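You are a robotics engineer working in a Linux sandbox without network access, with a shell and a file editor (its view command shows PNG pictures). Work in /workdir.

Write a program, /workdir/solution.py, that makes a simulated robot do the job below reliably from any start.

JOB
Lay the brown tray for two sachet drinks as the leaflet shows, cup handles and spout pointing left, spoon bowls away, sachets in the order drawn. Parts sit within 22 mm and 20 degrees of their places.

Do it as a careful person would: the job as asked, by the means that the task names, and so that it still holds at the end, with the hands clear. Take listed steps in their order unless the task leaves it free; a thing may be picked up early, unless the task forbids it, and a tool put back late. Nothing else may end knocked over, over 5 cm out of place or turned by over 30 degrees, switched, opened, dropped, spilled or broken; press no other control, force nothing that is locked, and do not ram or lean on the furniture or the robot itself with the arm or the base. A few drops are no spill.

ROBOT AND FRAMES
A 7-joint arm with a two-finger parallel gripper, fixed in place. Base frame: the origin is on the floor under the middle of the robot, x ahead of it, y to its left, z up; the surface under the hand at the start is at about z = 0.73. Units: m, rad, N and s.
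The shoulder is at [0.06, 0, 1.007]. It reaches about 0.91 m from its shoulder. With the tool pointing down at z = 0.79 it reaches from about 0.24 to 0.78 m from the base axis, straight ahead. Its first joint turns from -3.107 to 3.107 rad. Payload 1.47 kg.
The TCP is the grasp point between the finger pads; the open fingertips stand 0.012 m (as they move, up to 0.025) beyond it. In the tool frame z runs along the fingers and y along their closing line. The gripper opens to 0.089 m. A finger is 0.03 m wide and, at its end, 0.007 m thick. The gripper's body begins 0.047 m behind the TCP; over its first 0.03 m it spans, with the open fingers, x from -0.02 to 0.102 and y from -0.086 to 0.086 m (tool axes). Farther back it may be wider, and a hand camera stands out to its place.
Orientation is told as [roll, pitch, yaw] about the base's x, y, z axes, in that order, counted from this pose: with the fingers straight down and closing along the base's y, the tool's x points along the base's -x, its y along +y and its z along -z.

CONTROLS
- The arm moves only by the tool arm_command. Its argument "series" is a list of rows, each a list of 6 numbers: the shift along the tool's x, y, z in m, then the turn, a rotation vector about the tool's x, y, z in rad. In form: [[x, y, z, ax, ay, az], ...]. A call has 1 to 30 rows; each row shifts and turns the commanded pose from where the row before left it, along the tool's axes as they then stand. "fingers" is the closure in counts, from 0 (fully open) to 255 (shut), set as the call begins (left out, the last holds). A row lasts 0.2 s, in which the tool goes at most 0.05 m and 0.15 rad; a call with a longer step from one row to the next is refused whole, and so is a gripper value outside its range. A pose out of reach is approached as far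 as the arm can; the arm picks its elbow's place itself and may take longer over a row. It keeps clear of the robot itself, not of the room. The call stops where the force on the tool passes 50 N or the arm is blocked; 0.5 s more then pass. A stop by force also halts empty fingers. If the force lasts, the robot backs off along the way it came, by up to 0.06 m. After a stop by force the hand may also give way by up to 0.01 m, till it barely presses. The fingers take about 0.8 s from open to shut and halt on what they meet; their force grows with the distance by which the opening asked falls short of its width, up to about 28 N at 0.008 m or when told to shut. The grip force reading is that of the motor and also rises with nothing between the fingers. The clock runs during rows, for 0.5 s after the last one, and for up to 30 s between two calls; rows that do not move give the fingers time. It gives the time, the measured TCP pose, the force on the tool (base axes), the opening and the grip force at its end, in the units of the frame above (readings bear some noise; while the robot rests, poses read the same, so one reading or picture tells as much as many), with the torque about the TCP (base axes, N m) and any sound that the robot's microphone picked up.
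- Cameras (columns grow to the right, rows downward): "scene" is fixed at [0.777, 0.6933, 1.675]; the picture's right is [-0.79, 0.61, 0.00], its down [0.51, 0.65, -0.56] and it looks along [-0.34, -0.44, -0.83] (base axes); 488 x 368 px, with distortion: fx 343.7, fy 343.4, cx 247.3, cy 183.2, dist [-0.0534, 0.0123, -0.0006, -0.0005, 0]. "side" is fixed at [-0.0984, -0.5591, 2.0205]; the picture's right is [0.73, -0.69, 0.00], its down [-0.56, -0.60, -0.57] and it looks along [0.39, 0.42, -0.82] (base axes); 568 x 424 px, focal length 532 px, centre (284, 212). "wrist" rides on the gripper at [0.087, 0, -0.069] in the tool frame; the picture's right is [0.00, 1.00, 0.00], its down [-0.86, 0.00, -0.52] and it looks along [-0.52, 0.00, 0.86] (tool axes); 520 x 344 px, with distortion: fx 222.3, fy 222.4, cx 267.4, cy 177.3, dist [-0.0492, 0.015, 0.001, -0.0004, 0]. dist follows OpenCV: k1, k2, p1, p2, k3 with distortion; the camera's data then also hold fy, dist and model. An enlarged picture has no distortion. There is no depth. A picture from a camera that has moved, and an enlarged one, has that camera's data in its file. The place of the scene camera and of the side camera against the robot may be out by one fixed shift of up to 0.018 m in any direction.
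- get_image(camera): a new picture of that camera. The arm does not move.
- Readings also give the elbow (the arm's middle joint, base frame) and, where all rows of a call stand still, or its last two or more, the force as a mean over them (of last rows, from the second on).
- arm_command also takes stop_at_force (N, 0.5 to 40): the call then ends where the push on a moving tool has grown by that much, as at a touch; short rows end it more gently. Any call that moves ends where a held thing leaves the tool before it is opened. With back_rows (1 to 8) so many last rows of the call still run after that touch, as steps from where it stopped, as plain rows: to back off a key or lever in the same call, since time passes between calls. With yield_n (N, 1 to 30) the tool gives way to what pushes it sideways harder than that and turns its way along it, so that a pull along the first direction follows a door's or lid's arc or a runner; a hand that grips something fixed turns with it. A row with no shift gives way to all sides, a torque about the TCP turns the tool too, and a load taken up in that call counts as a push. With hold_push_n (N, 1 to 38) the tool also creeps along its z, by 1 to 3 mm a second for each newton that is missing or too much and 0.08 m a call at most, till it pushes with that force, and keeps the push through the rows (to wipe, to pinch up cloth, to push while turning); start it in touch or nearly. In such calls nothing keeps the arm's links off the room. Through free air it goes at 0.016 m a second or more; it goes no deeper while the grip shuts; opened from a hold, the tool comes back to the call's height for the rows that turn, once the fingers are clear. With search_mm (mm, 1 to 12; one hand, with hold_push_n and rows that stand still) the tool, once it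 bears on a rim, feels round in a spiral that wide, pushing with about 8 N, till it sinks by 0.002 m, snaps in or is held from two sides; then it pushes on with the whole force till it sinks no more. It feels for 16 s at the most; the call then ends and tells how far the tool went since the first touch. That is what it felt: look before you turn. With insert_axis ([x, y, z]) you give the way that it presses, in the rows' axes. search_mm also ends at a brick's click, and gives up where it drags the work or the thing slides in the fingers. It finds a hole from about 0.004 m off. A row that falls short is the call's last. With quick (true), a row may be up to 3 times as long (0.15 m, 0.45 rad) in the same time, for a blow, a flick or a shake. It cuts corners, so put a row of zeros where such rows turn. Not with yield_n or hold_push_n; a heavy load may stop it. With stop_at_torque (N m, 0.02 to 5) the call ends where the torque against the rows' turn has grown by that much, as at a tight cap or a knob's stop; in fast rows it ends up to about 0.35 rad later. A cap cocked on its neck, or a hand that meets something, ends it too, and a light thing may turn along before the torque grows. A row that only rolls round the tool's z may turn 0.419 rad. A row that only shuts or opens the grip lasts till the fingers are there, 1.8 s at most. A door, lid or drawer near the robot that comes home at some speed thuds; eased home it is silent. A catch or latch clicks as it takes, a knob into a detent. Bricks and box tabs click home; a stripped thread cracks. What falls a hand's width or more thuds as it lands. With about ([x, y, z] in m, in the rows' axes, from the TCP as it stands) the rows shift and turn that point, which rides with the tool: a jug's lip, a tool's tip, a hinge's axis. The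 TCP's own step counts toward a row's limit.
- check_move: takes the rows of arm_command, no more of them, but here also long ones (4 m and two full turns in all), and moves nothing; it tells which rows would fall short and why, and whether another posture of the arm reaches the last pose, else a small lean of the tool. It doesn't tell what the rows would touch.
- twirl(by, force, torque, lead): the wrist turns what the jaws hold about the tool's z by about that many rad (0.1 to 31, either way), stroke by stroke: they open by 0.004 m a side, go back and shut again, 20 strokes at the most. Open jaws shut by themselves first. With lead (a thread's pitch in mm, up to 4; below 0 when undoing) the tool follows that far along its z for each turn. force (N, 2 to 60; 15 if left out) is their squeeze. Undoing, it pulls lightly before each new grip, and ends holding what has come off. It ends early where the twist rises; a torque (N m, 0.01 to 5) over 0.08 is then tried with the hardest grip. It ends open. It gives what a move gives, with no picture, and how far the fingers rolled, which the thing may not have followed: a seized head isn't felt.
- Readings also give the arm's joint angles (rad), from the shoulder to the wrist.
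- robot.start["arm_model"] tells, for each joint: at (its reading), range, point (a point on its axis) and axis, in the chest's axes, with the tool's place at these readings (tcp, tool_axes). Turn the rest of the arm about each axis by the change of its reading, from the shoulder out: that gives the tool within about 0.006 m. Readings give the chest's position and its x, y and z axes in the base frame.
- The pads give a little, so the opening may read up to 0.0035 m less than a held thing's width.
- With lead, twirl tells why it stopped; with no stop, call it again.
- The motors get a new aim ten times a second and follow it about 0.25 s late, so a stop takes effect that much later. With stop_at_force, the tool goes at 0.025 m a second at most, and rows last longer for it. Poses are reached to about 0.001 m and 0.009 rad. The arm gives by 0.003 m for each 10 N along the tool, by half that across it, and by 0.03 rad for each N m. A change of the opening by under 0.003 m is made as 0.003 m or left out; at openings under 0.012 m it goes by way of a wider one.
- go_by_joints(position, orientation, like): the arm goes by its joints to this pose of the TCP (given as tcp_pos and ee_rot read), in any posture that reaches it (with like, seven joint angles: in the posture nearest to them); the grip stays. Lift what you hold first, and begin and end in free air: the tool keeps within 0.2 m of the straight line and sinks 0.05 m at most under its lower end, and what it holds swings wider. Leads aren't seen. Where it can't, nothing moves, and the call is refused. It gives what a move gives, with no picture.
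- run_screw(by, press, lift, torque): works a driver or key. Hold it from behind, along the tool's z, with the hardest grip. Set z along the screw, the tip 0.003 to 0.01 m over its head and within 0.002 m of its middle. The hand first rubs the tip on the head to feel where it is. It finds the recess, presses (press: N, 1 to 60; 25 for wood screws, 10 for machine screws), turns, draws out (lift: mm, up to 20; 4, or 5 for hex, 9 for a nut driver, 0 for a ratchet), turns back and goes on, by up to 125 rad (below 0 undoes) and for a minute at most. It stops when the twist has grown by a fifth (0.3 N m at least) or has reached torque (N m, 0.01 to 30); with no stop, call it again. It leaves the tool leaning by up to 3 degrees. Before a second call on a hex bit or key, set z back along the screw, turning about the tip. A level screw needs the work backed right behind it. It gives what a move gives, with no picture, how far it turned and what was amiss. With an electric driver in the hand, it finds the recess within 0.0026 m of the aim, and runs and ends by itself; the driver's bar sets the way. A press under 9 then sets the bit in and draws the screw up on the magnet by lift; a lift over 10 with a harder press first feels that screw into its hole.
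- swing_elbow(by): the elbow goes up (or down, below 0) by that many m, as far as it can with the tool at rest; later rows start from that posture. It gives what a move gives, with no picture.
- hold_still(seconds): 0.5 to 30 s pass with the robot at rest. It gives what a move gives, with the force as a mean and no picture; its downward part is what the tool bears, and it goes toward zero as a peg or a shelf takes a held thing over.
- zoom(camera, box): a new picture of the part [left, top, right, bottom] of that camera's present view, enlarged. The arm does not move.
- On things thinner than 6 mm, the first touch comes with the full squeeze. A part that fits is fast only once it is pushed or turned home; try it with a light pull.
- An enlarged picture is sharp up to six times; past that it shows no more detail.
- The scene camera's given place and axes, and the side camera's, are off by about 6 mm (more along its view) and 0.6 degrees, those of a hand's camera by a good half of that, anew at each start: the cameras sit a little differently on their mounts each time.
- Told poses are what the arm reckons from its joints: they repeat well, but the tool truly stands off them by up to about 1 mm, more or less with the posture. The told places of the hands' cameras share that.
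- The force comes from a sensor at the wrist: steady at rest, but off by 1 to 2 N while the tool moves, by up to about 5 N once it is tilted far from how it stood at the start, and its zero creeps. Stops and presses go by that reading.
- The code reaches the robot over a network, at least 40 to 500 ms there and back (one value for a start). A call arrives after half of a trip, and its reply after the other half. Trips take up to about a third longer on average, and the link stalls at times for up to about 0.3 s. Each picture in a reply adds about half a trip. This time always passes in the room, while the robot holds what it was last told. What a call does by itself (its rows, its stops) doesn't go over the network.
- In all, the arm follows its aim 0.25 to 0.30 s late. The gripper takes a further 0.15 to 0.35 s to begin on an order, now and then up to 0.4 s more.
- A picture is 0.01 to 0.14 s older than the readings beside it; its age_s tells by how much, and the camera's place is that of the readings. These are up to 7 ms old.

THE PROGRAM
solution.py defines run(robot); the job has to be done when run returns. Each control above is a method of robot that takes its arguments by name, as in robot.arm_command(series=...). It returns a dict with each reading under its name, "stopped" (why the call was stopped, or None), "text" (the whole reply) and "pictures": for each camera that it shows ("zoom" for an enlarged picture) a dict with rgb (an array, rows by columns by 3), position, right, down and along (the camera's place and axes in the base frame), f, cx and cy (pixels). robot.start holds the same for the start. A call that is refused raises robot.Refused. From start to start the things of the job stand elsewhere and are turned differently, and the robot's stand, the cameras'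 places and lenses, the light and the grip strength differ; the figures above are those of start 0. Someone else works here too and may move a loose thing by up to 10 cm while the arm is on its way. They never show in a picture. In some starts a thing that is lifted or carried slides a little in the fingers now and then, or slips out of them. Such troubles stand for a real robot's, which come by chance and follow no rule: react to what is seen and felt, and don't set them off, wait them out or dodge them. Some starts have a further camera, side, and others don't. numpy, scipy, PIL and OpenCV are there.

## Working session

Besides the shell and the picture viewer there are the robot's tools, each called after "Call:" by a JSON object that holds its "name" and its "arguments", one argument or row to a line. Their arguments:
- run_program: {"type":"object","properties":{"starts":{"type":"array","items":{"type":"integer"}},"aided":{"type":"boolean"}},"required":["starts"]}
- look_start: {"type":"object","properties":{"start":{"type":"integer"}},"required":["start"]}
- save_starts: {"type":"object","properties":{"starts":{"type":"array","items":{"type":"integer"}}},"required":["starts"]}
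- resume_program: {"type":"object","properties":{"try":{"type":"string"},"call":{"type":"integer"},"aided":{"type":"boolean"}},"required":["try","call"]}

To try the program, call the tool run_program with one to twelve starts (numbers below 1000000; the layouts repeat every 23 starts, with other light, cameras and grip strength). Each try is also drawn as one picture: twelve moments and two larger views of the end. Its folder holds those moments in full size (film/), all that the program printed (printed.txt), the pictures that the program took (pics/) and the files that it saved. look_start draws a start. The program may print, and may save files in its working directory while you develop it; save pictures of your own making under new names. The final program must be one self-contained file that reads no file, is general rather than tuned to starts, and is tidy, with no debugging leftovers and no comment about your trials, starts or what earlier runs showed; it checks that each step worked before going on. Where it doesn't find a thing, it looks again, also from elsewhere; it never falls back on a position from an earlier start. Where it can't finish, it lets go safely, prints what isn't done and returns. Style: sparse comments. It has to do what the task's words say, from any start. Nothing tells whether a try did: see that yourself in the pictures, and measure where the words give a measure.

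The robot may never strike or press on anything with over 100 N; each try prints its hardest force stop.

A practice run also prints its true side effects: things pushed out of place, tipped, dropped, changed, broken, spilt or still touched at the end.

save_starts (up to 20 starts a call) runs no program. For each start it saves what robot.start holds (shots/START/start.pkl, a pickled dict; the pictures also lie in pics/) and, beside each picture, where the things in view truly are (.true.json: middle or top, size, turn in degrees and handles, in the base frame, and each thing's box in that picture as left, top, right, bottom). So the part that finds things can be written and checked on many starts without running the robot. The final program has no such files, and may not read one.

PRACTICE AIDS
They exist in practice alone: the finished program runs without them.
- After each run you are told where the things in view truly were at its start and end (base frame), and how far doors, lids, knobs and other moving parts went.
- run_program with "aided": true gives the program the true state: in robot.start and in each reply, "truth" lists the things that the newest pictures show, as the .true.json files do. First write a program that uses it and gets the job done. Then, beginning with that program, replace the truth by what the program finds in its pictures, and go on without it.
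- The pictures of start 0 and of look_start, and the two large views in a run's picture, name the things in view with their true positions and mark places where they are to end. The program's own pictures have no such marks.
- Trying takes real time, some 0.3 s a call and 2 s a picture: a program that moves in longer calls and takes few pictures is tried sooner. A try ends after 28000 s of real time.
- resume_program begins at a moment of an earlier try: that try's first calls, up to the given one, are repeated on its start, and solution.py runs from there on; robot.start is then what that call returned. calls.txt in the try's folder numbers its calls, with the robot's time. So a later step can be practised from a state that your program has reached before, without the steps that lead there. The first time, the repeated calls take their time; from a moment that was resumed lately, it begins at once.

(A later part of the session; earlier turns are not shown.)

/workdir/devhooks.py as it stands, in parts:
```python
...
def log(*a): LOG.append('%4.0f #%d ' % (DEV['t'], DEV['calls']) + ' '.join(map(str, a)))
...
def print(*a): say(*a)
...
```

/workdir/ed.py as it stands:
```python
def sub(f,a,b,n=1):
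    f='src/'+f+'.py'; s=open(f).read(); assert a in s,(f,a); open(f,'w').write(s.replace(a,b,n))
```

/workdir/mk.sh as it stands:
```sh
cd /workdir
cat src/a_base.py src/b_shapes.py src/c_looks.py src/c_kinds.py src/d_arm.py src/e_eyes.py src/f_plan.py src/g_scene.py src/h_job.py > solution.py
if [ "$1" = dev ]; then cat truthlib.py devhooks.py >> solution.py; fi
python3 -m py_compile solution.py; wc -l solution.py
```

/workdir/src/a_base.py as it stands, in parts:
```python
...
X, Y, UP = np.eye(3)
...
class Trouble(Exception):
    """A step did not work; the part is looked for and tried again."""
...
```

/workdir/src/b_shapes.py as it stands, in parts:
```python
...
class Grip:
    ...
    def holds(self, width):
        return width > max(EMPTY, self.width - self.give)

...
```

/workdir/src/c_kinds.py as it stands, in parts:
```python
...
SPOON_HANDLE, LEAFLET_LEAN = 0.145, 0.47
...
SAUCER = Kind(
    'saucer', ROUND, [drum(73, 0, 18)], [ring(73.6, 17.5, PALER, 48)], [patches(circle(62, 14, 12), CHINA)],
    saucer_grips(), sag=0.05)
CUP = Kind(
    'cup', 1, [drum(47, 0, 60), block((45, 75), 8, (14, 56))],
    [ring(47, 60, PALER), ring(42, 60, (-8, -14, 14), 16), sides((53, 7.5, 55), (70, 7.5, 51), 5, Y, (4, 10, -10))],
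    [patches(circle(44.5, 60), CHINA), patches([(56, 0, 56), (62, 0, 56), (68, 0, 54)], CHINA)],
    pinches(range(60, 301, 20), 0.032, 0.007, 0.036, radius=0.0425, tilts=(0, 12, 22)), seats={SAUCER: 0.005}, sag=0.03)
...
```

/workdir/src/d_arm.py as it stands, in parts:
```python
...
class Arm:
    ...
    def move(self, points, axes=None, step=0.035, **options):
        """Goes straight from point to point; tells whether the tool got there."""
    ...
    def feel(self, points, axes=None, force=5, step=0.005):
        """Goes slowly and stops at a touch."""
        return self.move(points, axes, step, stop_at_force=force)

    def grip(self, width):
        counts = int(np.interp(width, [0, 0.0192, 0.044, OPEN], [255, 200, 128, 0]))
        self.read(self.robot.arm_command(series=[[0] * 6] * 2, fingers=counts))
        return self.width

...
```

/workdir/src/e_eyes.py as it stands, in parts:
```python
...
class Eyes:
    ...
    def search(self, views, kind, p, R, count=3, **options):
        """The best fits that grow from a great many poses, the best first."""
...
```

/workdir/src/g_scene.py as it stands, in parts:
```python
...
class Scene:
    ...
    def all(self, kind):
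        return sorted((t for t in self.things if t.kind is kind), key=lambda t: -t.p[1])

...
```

View /workdir/runs/050_start718/film.png

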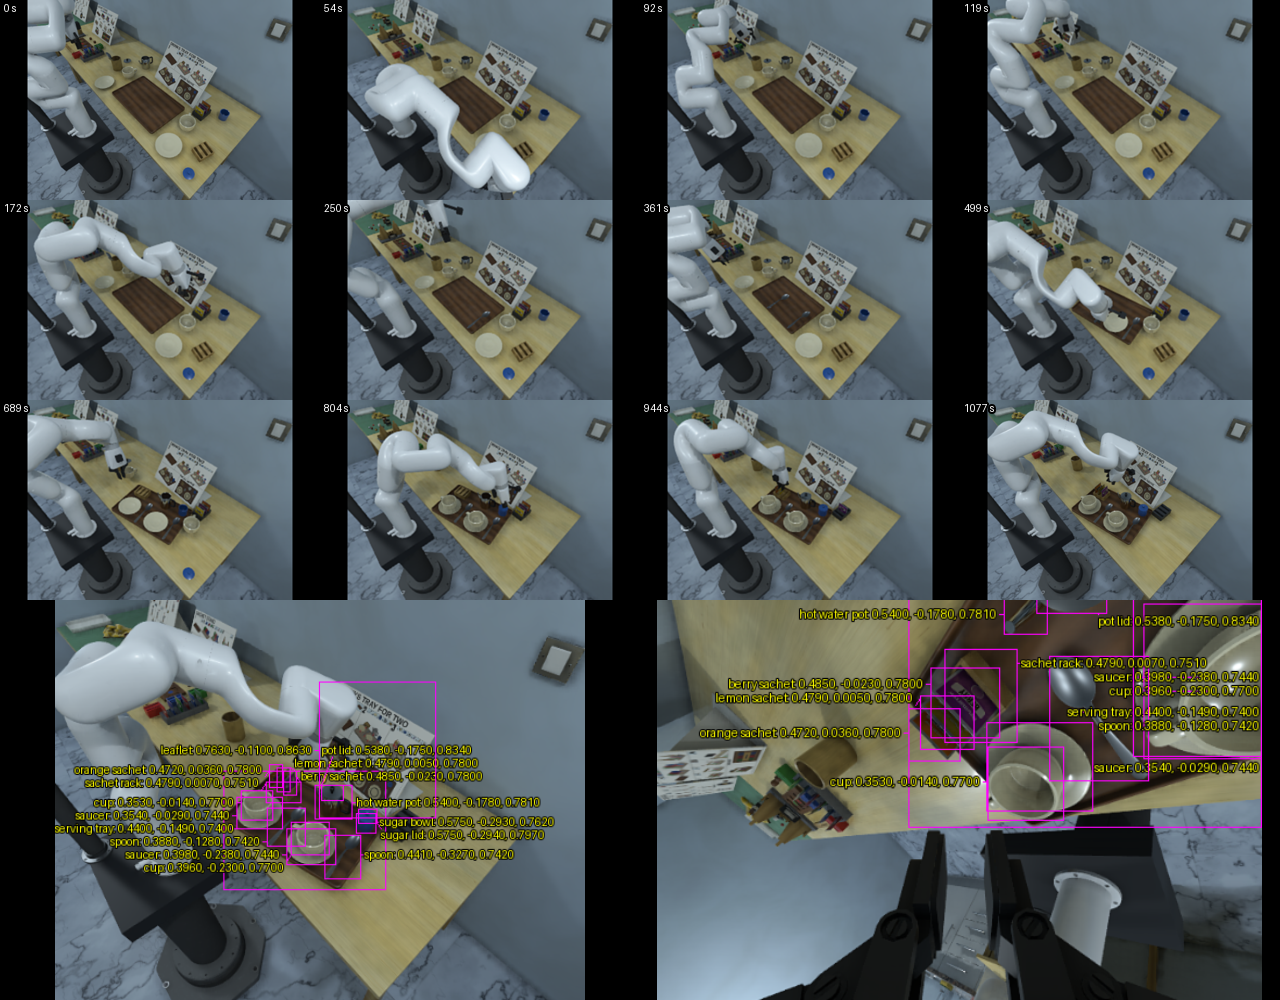

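```bash
cd /workdir && cat mkr.py probe.py; for r in 051_start718 052_start718; do echo == $r; cat runs/$r/printed.txt | cut -c1-200 | head -30; done; tail -30 solution.py | cut -c1-200
```

```text
"""usage: mkr.py RUN SHOT [PLAN]: dev build that resumes with the scene as it was at that fit; with PLAN, the part is already gripped"""
import sys,os,pickle,base64,numpy as np
os.system('sh mk.sh dev')
D=pickle.load(open(f'runs/{sys.argv[1]}/shots.pkl','rb')); f=D['shots'][int(sys.argv[2])]['fit']
things=list(f['things']); things[f['me']]=(f['kind'],*f['fit'][:2])
blob=dict(start=D['start'],things=things,first=D['plans'][0]['things'],mount=f['mount'],table=f['table'],plan=D['plans'][int(sys.argv[3])] if sys.argv[3:] else None)
open('solution.py','a').write(f'''
import base64
BLOB = pickle.loads(base64.b64decode({base64.b64encode(pickle.dumps(blob))!r}))
KINDS = {{k.name: k for k in (TRAY, LEAFLET, BEAKER, HOLDER, SPOON, SAUCER, CUP, POT, POT_LID, BOWL, BOWL_LID, RACK, *SACHETS.values())}}
_spy = Spy.__init__
def spy(s, r):
    _spy(s, r)
    for k in ('arm_model', 'chest position'): s.start[k] = BLOB['start'][k]
Spy.__init__ = spy
def prepare(self):
    sc = self.scene; sc.things = [Thing(KINDS[n], p, R, 1.0) for n, p, R in BLOB['first']]
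    sc.eyes.mount, sc.eyes.table = BLOB['mount'], BLOB['table']; sc.read_leaflet = lambda: ('orange', 'lemon', 'berry')
    self.steps = self.list_steps(); self.spots = [t.p + 0.005 * UP * (t.kind is TRAY) for t in sc.things if t.kind in (TRAY, SAUCER, CUP)]
    for t, (n, p, R) in zip(sc.things, BLOB['things']): t.p, t.R = p, R
    if pl := BLOB['plan']:
        part = sc.things[pl['me']]; goal = Thing(part.kind, *pl['goal']); q = self.arm.q; self.arm.q = pl['q']
        plan = make_plan(self.arm, part, goal, sc.things, []); self.arm.q = q
        self.arm.trail = [(p, plan.R) for p in (plan.approach[0], *plan.approach[2:])]
        try: self.bring(part, plan, goal); sc.inspect(part)
        except Trouble as e: say('resumed:', e)
Job.prepare = prepare
''')

def bring(self, part, plan, goal):
    arm = self.arm; points, axes = plan.carry
    def show(tag):
        g = self.robot.get_image(camera='scene'); r = LAST['r']
        say(tag, arm.p * 1e3, 'w %.2f' % (arm.width * 1e3), 'F', r['wrist_force'], 'T', r['wrist_torque'], [(t['name'][-4:], np.array(t['centre']) * 1e3, t.get('tilt')) for t in g.get('truth', []) if 'centre' in t and (t['name'] == 'serving tray' or t['name'] == 'saucer' and t['centre'][1] > -0.2)])
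    say('at', arm.p * 1e3, 'plan', plan.approach[-1] * 1e3, plan.R[:, 2], 'end', points[-1] * 1e3)
    arm.move([plan.pull, points[0]], [plan.R, axes[0]], step=0.015); show('lifted')
    for leg in np.array_split(np.arange(1, len(points)), 4):
        arm.move(points[leg], axes[leg]); show('leg'); self.robot.get_image(camera='wrist')
    raise SystemExit
Job.bring = bring
LAST = {}
_read = Arm.read
def read(self, r): LAST['r'] = r; return _read(self, r)
Arm.read = read
_run2 = run
def run(robot):
    try: _run2(robot)
    except SystemExit: pass
== 051_start718
at [372.9 336.2 759.4] plan [372.9 337.2 759.1] [ 0.2 -0.7 -0.6] end [486.2  97.1 844.1]
lifted [372.8 336.4 843.5] w 5.00 F [0.2, -0.4, -2.4] T [0.03, 0.01, -0.03] [('tray', array([470., -60., 740.]), 0), ('ucer', array([394., 268., 798.]), 25)]
leg [377.6 266.9 843.8] w 0.00 F [0.3, 0.2, -0.8] T [-0.12, 0.02, -0.03] [('tray', array([470., -80., 740.]), 0), ('ucer', array([379., 224., 739.]), 0)]
leg [392.8 202.9 844.3] w 0.00 F [0.6, 0.1, -0.6] T [-0.08, 0.07, -0.06] [('tray', array([470., -80., 740.]), 0), ('ucer', array([379., 224., 739.]), 0)]
leg [440.  148.8 843.2] w 0.00 F [0.5, 0.5, -0.5] T [-0.09, 0.07, 0.01] [('tray', array([470., -80., 740.]), 0), ('ucer', array([379., 224., 739.]), 0)]
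leg [486.2  97.3 844.6] w 0.00 F [0.8, 0.8, -1.0] T [-0.11, 0.16, 0.06] [('tray', array([470., -80., 740.]), 0), ('ucer', array([379., 224., 739.]), 0)]
t 427 calls 14 pics 0 cpu 1 real 11
== 052_start718
at [372.9 336.2 759.4] plan [372.9 337.2 759.1] [ 0.2 -0.7 -0.6] end [486.2  97.1 844.1]
lifted [372.6 336.1 843.6] w 5.00 F [0.2, -0.1, -2.5] T [-0.01, 0.0, -0.03] [('tray', array([470., -60., 740.]), 0), ('ucer', array([393., 268., 798.]), 25)]
leg [377.1 267.5 844.3] w 5.00 F [0.6, 0.4, -2.4] T [-0.04, 0.04, -0.06] [('tray', array([470., -60., 740.]), 0), ('ucer', array([370., 196., 800.]), 25)]
leg [394.2 202.5 843.8] w 5.00 F [0.6, 0.3, -2.3] T [-0.04, 0.04, -0.05] [('tray', array([470., -60., 740.]), 0), ('ucer', array([360., 139., 799.]), 25)]
leg [439.5 150.  844.1] w 4.00 F [0.6, 0.7, -2.3] T [-0.07, 0.04, 0.02] [('tray', array([470., -60., 740.]), 0), ('ucer', array([382., 104., 796.]), 26)]
leg [486.4  96.9 843.8] w 4.00 F [0.6, 1.0, -2.3] T [-0.1, 0.03, 0.09] [('tray', array([470., -60., 740.]), 0), ('ucer', array([415.,  77., 796.]), 26)]
t 424 calls 5 pics 0 cpu 1 real 7
    sc.eyes.mount, sc.eyes.table = BLOB['mount'], BLOB['table']; sc.read_leaflet = lambda: ('orange', 'lemon', 'berry')
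    self.steps = self.list_steps(); self.spots = [t.p + 0.005 * UP * (t.kind is TRAY) for t in sc.things if t.kind in (TRAY, SAUCER, CUP)]
    for t, (n, p, R) in zip(sc.things, BLOB['things']): t.p, t.R = p, R
    if pl := BLOB['plan']:
        part = sc.things[pl['me']]; goal = Thing(part.kind, *pl['goal']); q = self.arm.q; self.arm.q = pl['q']
        plan = make_plan(self.arm, part, goal, sc.things, []); self.arm.q = q
        self.arm.trail = [(p, plan.R) for p in (plan.approach[0], *plan.approach[2:])]
        try: self.bring(part, plan, goal); sc.inspect(part)
        except Trouble as e: say('resumed:', e)
Job.prepare = prepare

def bring(self, part, plan, goal):
    arm = self.arm; points, axes = plan.carry
    def show(tag):
        g = r = LAST['r']
        say(tag, arm.p * 1e3, 'w %.2f' % (arm.width * 1e3), 'F', r['wrist_force'], 'T', r['wrist_torque'], [(t['name'][-4:], np.array(t['centre']) * 1e3, t.get('tilt')) for t in g.get('truth', []) if 
    say('at', arm.p * 1e3, 'plan', plan.approach[-1] * 1e3, plan.R[:, 2], 'end', points[-1] * 1e3)
    arm.move([plan.pull, points[0]], [plan.R, axes[0]], step=0.015); show('lifted')
    for leg in np.array_split(np.arange(1, len(points)), 4):
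        arm.move(points[leg], axes[leg]); show('leg')
    raise SystemExit
Job.bring = bring
LAST = {}
_read = Arm.read
def read(self, r): LAST['r'] = r; return _read(self, r)
Arm.read = read
_run2 = run
def run(robot):
    try: _run2(robot)
    except SystemExit: pass
```

```bash
cd /workdir && python3 - <<'E'
import glob,re,numpy as np,collections
D=collections.defaultdict(list)
for f in sorted(glob.glob('runs/0[345]*_start*/log.txt')):
    name=None;shut=None
    for l in open(f):
        m=re.search(r'LAY (.*)',l)
        if m: name=m.group(1).split()[-1];shut=None
        m=re.search(r'shut ([\d.]+)',l)
        if m: shut=float(m.group(1))
        m=re.search(r' set \[.*\] w ([\d.]+)',l)
        if m and shut: D[name].append((shut,float(m.group(1)),f)); shut=None
for k,v in D.items():
    a=np.array([x[:2] for x in v]); print(k,len(a),'shut',np.percentile(a[:,0],[0,5,50,95,100]),'set',np.percentile(a[:,1],[0,2,5,50,95,100]).round(1),'drop',np.percentile(a[:,0]-a[:,1],[0,50,90,95,98,100]).round(1))
print(sorted([(x[1],x[0],x[2][5:17]) for x in D['saucer']])[:25])
print(sorted([(x[1],x[0],x[2][5:17]) for x in D['cup']])[:15])
E
```

```text
spoon 180 shut [ 5.9 37.8 38.  38.5 45.6] set [ 5.9  8.1 36.7 38.  38.4 45.6] drop [-0.3  0.   0.5  0.9  1.3 29.6]
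saucer 172 shut [5.9 6.6 8.  8.7 8.9] set [ 0.   5.2  5.7  7.   7.7 26. ] drop [-18.7   0.8   1.3   1.6   2.8   8.3]
bowl 84 shut [56.2   56.615 57.55  58.1   58.1  ] set [56.2 56.3 56.4 57.5 58.1 78.8] drop [-21.5   0.    0.2   0.4   0.6   0.7]
pot 84 shut [69.   69.6  70.3  70.97 71.3 ] set [67.7 68.7 69.2 70.1 70.8 71.3] drop [0.  0.  0.6 1.  1.3 1.6]
rack 84 shut [52.8 52.9 74.  74.1 74.2] set [52.8 52.8 52.9 74.  74.1 74.2] drop [0. 0. 0. 0. 0. 0.]
cup 170 shut [7.9 8.1 8.4 8.6 9.1] set [7.9 7.9 7.9 8.4 8.5 8.8] drop [-0.4  0.   0.4  0.5  0.6  0.7]
lid 170 shut [14.7 14.7 14.8 14.9 15. ] set [14.7 14.7 14.7 14.8 14.9 34.7] drop [-20.   0.   0.   0.   0.   0.]
sachet 241 shut [ 6.2  6.3  6.5  6.9 59.3] set [ 6.2  6.2  6.3  6.4  6.8 57.8] drop [-0.4  0.   0.4  0.4  0.6  1.5]
[(0.0, 8.3, '050_start718'), (4.4, 7.2, '041_start309'), (4.9, 7.9, '039_start619'), (5.2, 7.9, '039_start619'), (5.3, 6.4, '050_start720'), (5.5, 8.4, '043_start710'), (5.6, 6.3, '043_start704'), (5.6, 6.4, '038_start601'), (5.7, 5.9, '038_start607'), (5.7, 6.5, '040_start627'), (5.7, 7.2, '040_start630'), (5.9, 6.3, '042_start440'), (5.9, 6.4, '050_start720'), (5.9, 6.6, '039_start623'), (5.9, 6.6, '041_start305'), (5.9, 6.6, '050_start719'), (5.9, 6.8, '038_start600'), (5.9, 6.8, '040_start619'), (5.9, 6.8, '041_start600'), (5.9, 6.9, '041_start604'), (5.9, 8.4, '039_start615'), (6.0, 6.7, '050_start722'), (6.0, 6.8, '038_start610'), (6.0, 7.9, '043_start710'), (6.1, 6.5, '039_start612')]
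[(7.9, 7.9, '050_start722'), (7.9, 8.3, '037_start434'), (7.9, 8.3, '038_start604'), (7.9, 8.3, '038_start606'), (7.9, 8.3, '041_start604'), (7.9, 8.3, '050_start718'), (7.9, 8.4, '039_start618'), (7.9, 8.4, '039_start622'), (7.9, 8.4, '040_start631'), (7.9, 8.4, '040_start631'), (7.9, 8.4, '041_start505'), (7.9, 8.4, '041_start505'), (7.9, 8.4, '043_start710'), (7.9, 8.5, '039_start619'), (7.9, 8.5, '039_start619')]
```

```bash
cd /workdir && python3 - <<'E'
from ed import sub
sub('h_job','''    def bring(self, part, plan, goal):
        """Carries the held part over and sets it down by touch; where its way is barred, it is put back."""
        arm, taken = self.arm, len(self.arm.trail)
        (points, axes), (lower, lower_axes) = plan.carry, plan.lower
        legs = np.array_split(np.arange(1, len(points)), 4 if part.kind is SAUCER else 1)
        if (arm.move([plan.pull, points[0]], [plan.R, axes[0]], step=0.015)
                and all(plan.grip.holds(arm.width) and arm.move(points[leg], axes[leg]) for leg in legs)
                and arm.feel([lower[0] + (0.012 + part.kind.sag) * UP], lower_axes[:1])):
            arm.feel(lower, lower_axes, force=18 if part.kind in (SAUCER, CUP) else 7, step=0.003)
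''','''    def carry(self, part, plan):
        """Lifts the held part and takes it over. A saucer that has slid hangs low: it does not set out, or goes on higher."""
        arm, (points, axes) = self.arm, plan.carry
        if not arm.move([plan.pull, points[0]], [plan.R, axes[0]], step=0.015):
            return False
        for i, leg in enumerate(np.array_split(np.arange(1, len(points)), 4 if part.kind is SAUCER else 1)):
            slid = part.kind is SAUCER and arm.width < SAUCER_LIP
            if not plan.grip.holds(arm.width) or (slid and i == 0) or not arm.move(points[leg] + slid * SAUCER.sag * UP, axes[leg]):
                return False
        return True

    def bring(self, part, plan, goal):
        """Carries the held part to its goal and sets it down by touch; if it cannot get there, it is put back."""
        arm, taken, (lower, axes) = self.arm, len(self.arm.trail), plan.lower
        if self.carry(part, plan) and arm.feel([lower[0] + (0.012 + part.kind.sag) * UP], axes[:1]):
            arm.feel(lower, axes, force=18 if part.kind in (SAUCER, CUP) else 7, step=0.003)
''')
sub('h_job',"raise Trouble('its way was barred')","raise Trouble('it had to be put back')")
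sub('c_kinds',"SPOON_HANDLE, LEAFLET_LEAN = 0.145, 0.47","SPOON_HANDLE, SAUCER_LIP, LEAFLET_LEAN = 0.145, 0.00515, 0.47")
E
python3 mkr.py 050_start718 86 4; awk 'length>130' src/*.py | cut -c1-60; grep -n "plan\[4\]" -B3 -A2 runs/050_start718/log.txt
```

```text
1347 solution.py
            return np.hstack([self.score(views, kind, *part,
                    self.aim(point + aside * heading(outward
            if not plan.grip.holds(arm.width) or (slid and i
54- 381 #205   fit[82] tray 0.78 at [470.5 -60.1 730. ] moved [ 0.8 -0.2  0. ] yaw 0 tilt 0  cpu 0.2
55- 386 #209   fit[84] saucer 0.83 at [392.9 262.  730. ] moved [ 48.9 -41.5   0. ] yaw 0 tilt 0  cpu 3.0
56- 394 #213   fit[86] saucer 0.74 at [392.9 262.5 730. ] moved [-0.1  0.5  0. ] yaw 0 tilt 0  cpu 3.2
57: 394 #213    plan[4] tilt 50 open 16 cost 0.0 skew 0.0 h 0.84 cpu 0.7
58- 414 #219    shut 8.3
59- 430 #226       stopped stopped in row 21: the held thing left the tool; the commanded pose is now the measured on w 0.0
```

```bash
cd /workdir && python3 - <<'E'
from ed import sub
sub('h_job','''            if not plan.grip.holds(arm.width) or (slid and i == 0) or not arm.move(points[leg] + slid * SAUCER.sag * UP, axes[leg]):
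                return False
''','''            if (slid and i == 0) or not plan.grip.holds(arm.width):
                return False
            if not arm.move(points[leg] + slid * SAUCER.sag * UP, axes[leg]):
                return False
''')
E
python3 mkr.py 050_start718 86 4
```

```text
1349 solution.py
```

Call:
{"name": "resume_program", "arguments": {
  "try": "050_start718",
  "call": 219
}}

```text
start 718: the program ran to its end; ended at 1857 s after 686 calls; force stops 0; side effects: none; picture: runs/053_start718/film.png
truly, at the start (base frame, m): serving tray middle [0.47, -0.06, 0.74], turned -90.0 degrees; saucer middle [0.346, 0.3, 0.739], turned -95.0 degrees; cup middle [0.548, 0.249, 0.76], turned -20.0 degrees; spoon middle [0.507, 0.392, 0.809], turned -161.0 degrees; saucer middle [0.353, -0.399, 0.739], turned -96.0 degrees; cup middle [0.532, -0.372, 0.76], turned 29.0 degrees; spoon middle [0.511, 0.413, 0.809], turned 137.0 degrees; sachet rack middle [0.46, -0.547, 0.746], turned -104.0 degrees; orange sachet middle [0.696, -0.375, 0.775], turned -90.0 degrees; lemon sachet middle [0.632, -0.375, 0.775], turned -90.0 degrees; berry sachet middle [0.664, -0.375, 0.775], turned -90.0 degrees; hot water pot middle [0.714, 0.255, 0.776], turned -7.0 degrees; pot lid middle [0.642, 0.436, 0.744], turned -63.0 degrees; sugar bowl middle [0.741, -0.486, 0.757], turned -54.0 degrees; sugar lid middle [0.323, -0.573, 0.743], turned -18.0 degrees; spoon pot middle [0.523, 0.401, 0.78], turned -95.0 degrees
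truly, at the end (base frame, m): serving tray middle [0.47, -0.06, 0.74], turned -90.0 degrees; saucer middle [0.381, 0.254, 0.739], turned -100.0 degrees; cup middle [0.548, 0.249, 0.76], turned -20.0 degrees; spoon middle [0.427, -0.234, 0.742], turned -1.0 degrees; saucer middle [0.38, -0.382, 0.739], turned -94.0 degrees; cup middle [0.532, -0.372, 0.76], turned 29.0 degrees; spoon middle [0.424, -0.027, 0.742], turned -1.0 degrees; sachet rack middle [0.548, 0.085, 0.751], turned 0.0 degrees; orange sachet middle [0.548, 0.115, 0.78], turned 0.0 degrees; lemon sachet middle [0.549, 0.086, 0.78], turned 0.0 degrees; berry sachet middle [0.548, 0.052, 0.78], turned 1.0 degrees; hot water pot middle [0.56, -0.109, 0.781], turned -86.0 degrees; pot lid middle [0.56, -0.106, 0.834], turned -108.0 degrees; sugar bowl middle [0.564, -0.23, 0.762], turned -70.0 degrees; sugar lid middle [0.564, -0.231, 0.797], turned 12.0 degrees; spoon pot middle [0.523, 0.401, 0.78], turned -95.0 degrees
truly, parts that move: light switch rocker turns from -7 (shut) to 7 (open) degrees: 7 at the start, 7 to 7 on the way, 7 at the end
resumed: it had to be put back
left saucer: it had to be put back
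left saucer: it had to be put back
left saucer: it had to be put back
right saucer: it had to be put back
right saucer: it had to be put back
right saucer: it had to be put back
left saucer: it had to be put back
left saucer: it had to be put back
left saucer: it had to be put back
right saucer: it had to be put back
right saucer: it had to be put back
right saucer: it had to be put back
left saucer: it had to be put back
left saucer: it had to be put back
left saucer: it had to be put back
right saucer: it had to be put back
right saucer: it had to be put back
right saucer: it had to be put back
left saucer: it had to be put back
left saucer: it had to be put back
left saucer: it had to be put back
right saucer: it had to be put back
right saucer: it had to be put back
right saucer: it had to be put back
Not finished: not laid: left saucer, right saucer, left cup, right cup
t 1857 calls 685 pics 178 cpu 68 real 611
```

```bash
cd /workdir && grep -n -E "plan\[|shut|stopped|put back|set " runs/053_start718/log.txt | cut -c1-170 | head -50; grep -n -i -B2 -A6 "sag" NOTES* 2>/dev/null | head -30; cat mkd.sh
```

```text
1:   0 #0    plan[0] tilt 50 open 16 cost 0.0 skew 0.0 h 0.84 cpu 0.6
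2: 430 #5 resumed: it had to be put back
6: 439 #13    plan[1] tilt 50 open 16 cost 0.0 skew 0.0 h 0.84 cpu 0.6
7: 455 #19    shut 8.3
8: 470 #24 left saucer: it had to be put back
12: 479 #32    plan[2] tilt 50 open 16 cost 0.0 skew 0.0 h 0.84 cpu 0.5
13: 495 #37    shut 7.6
14: 510 #42 left saucer: it had to be put back
18: 520 #50    plan[3] tilt 50 open 16 cost 0.0 skew 0.0 h 0.84 cpu 0.7
19: 536 #55    shut 7.3
20: 551 #60 left saucer: it had to be put back
24: 560 #68    plan[4] tilt 50 open 16 cost 0.0 skew 0.0 h 0.84 cpu 0.5
25: 576 #74    shut 8.3
26: 591 #79 right saucer: it had to be put back
30: 600 #87    plan[5] tilt 50 open 16 cost 0.0 skew 0.0 h 0.84 cpu 0.7
31: 616 #92    shut 7.3
32: 631 #97 right saucer: it had to be put back
36: 641 #105    plan[6] tilt 50 open 16 cost 0.0 skew 0.0 h 0.84 cpu 0.6
37: 656 #111    shut 8.3
38: 672 #116 right saucer: it had to be put back
42: 681 #124    plan[7] tilt 32 open 76 cost 0.6 skew 0.0 h 0.89 cpu 1.0
43: 696 #130    shut 56.8
44: 709 #134       stopped stopped in row 4: the force on the tool changed by as much as was asked; the commanded pos w 56.4
45: 711 #135    set [-0.2  1.1  6.3] w 56.4
51: 727 #149    plan[8] tilt 0 open 89 cost 0.0 skew 0.0 h 0.86 cpu 0.2
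52: 740 #154    shut 70.0
53: 752 #159    set [ 1.1 -0.1  3.4] w 69.3
59: 770 #173    plan[9] tilt 0 open 89 cost 0.0 skew 0.0 h 0.81 cpu 0.1
60: 784 #178    shut 73.9
61: 800 #183       stopped stopped in row 4: the force on the tool changed by as much as was asked; the commanded pos w 73.9
62: 801 #184    set [ 0.6 -0.4  7.1] w 73.9
68: 822 #198    plan[10] tilt 43 open 16 cost 0.6 skew 0.0 h 0.87 cpu 1.0
69: 840 #204    shut 8.3
70: 856 #209 left saucer: it had to be put back
74: 866 #217    plan[11] tilt 43 open 16 cost 0.6 skew 0.0 h 0.87 cpu 1.1
75: 883 #222    shut 9.2
76: 898 #227 left saucer: it had to be put back
80: 908 #235    plan[12] tilt 43 open 16 cost 0.6 skew 0.0 h 0.85 cpu 1.1
81: 925 #240    shut 8.9
82: 939 #245 left saucer: it had to be put back
86: 950 #253    plan[13] tilt 50 open 16 cost 0.0 skew 0.0 h 0.84 cpu 0.6
87: 964 #258    shut 7.9
88: 979 #263 right saucer: it had to be put back
92: 990 #271    plan[14] tilt 50 open 16 cost 0.0 skew 0.0 h 0.84 cpu 0.7
93:1006 #276    shut 7.6
94:1021 #281 right saucer: it had to be put back
98:1031 #289    plan[15] tilt 50 open 16 cost 0.0 skew 0.0 h 0.84 cpu 0.7
99:1045 #294    shut 7.9
100:1061 #299 right saucer: it had to be put back
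104:1070 #307    plan[16] tilt 43 open 16 cost 0.6 skew 0.0 h 0.89 cpu 0.9
# usage: sh mkd.sh "{name part: chance}" PTOP NSTEPS
sh mk.sh dev >/dev/null; echo "POOL, PTOP, NSTEPS = $1, $2, ${3:-14}" >> solution.py; cat drops.py >> solution.py; python3 -m py_compile solution.py
```

```bash
cd /workdir && cp src_v7/*.py src/ && diff -r src src_v7; sh mk.sh && grep -n -i -E "truth|debug|pickle|open\(|start [0-9]|trial|run [0-9]|TODO" solution.py; grep -n "#" solution.py; python3 -m pyflakes solution.py 2>/dev/null; cp solution.py final_v7.py
```

```text
1241 solution.py
120:# Shapes: what the hand must keep clear of
279:# Looks: what the camera should see. A colour is (log green, log blue/green, log red/green), less that of the table.
323:# The things of the job. A thing's frame sits in the middle of its foot, a spoon's in the middle of its bowl.
462:# Out of its slot, a sachet shows its whole print and the white label near its top.
473:# Motion
591:# Seeing
711:# Choosing how to take a part and how to set it down
731:        # One corner dips into the slot, finds its end, and the sachet then straightens up against it.
802:# Keeping track of the things
805:# The three sachets in the leaflet's picture of the finished tray, from the left, and the colours printed for the flavours
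1024:# The job
```

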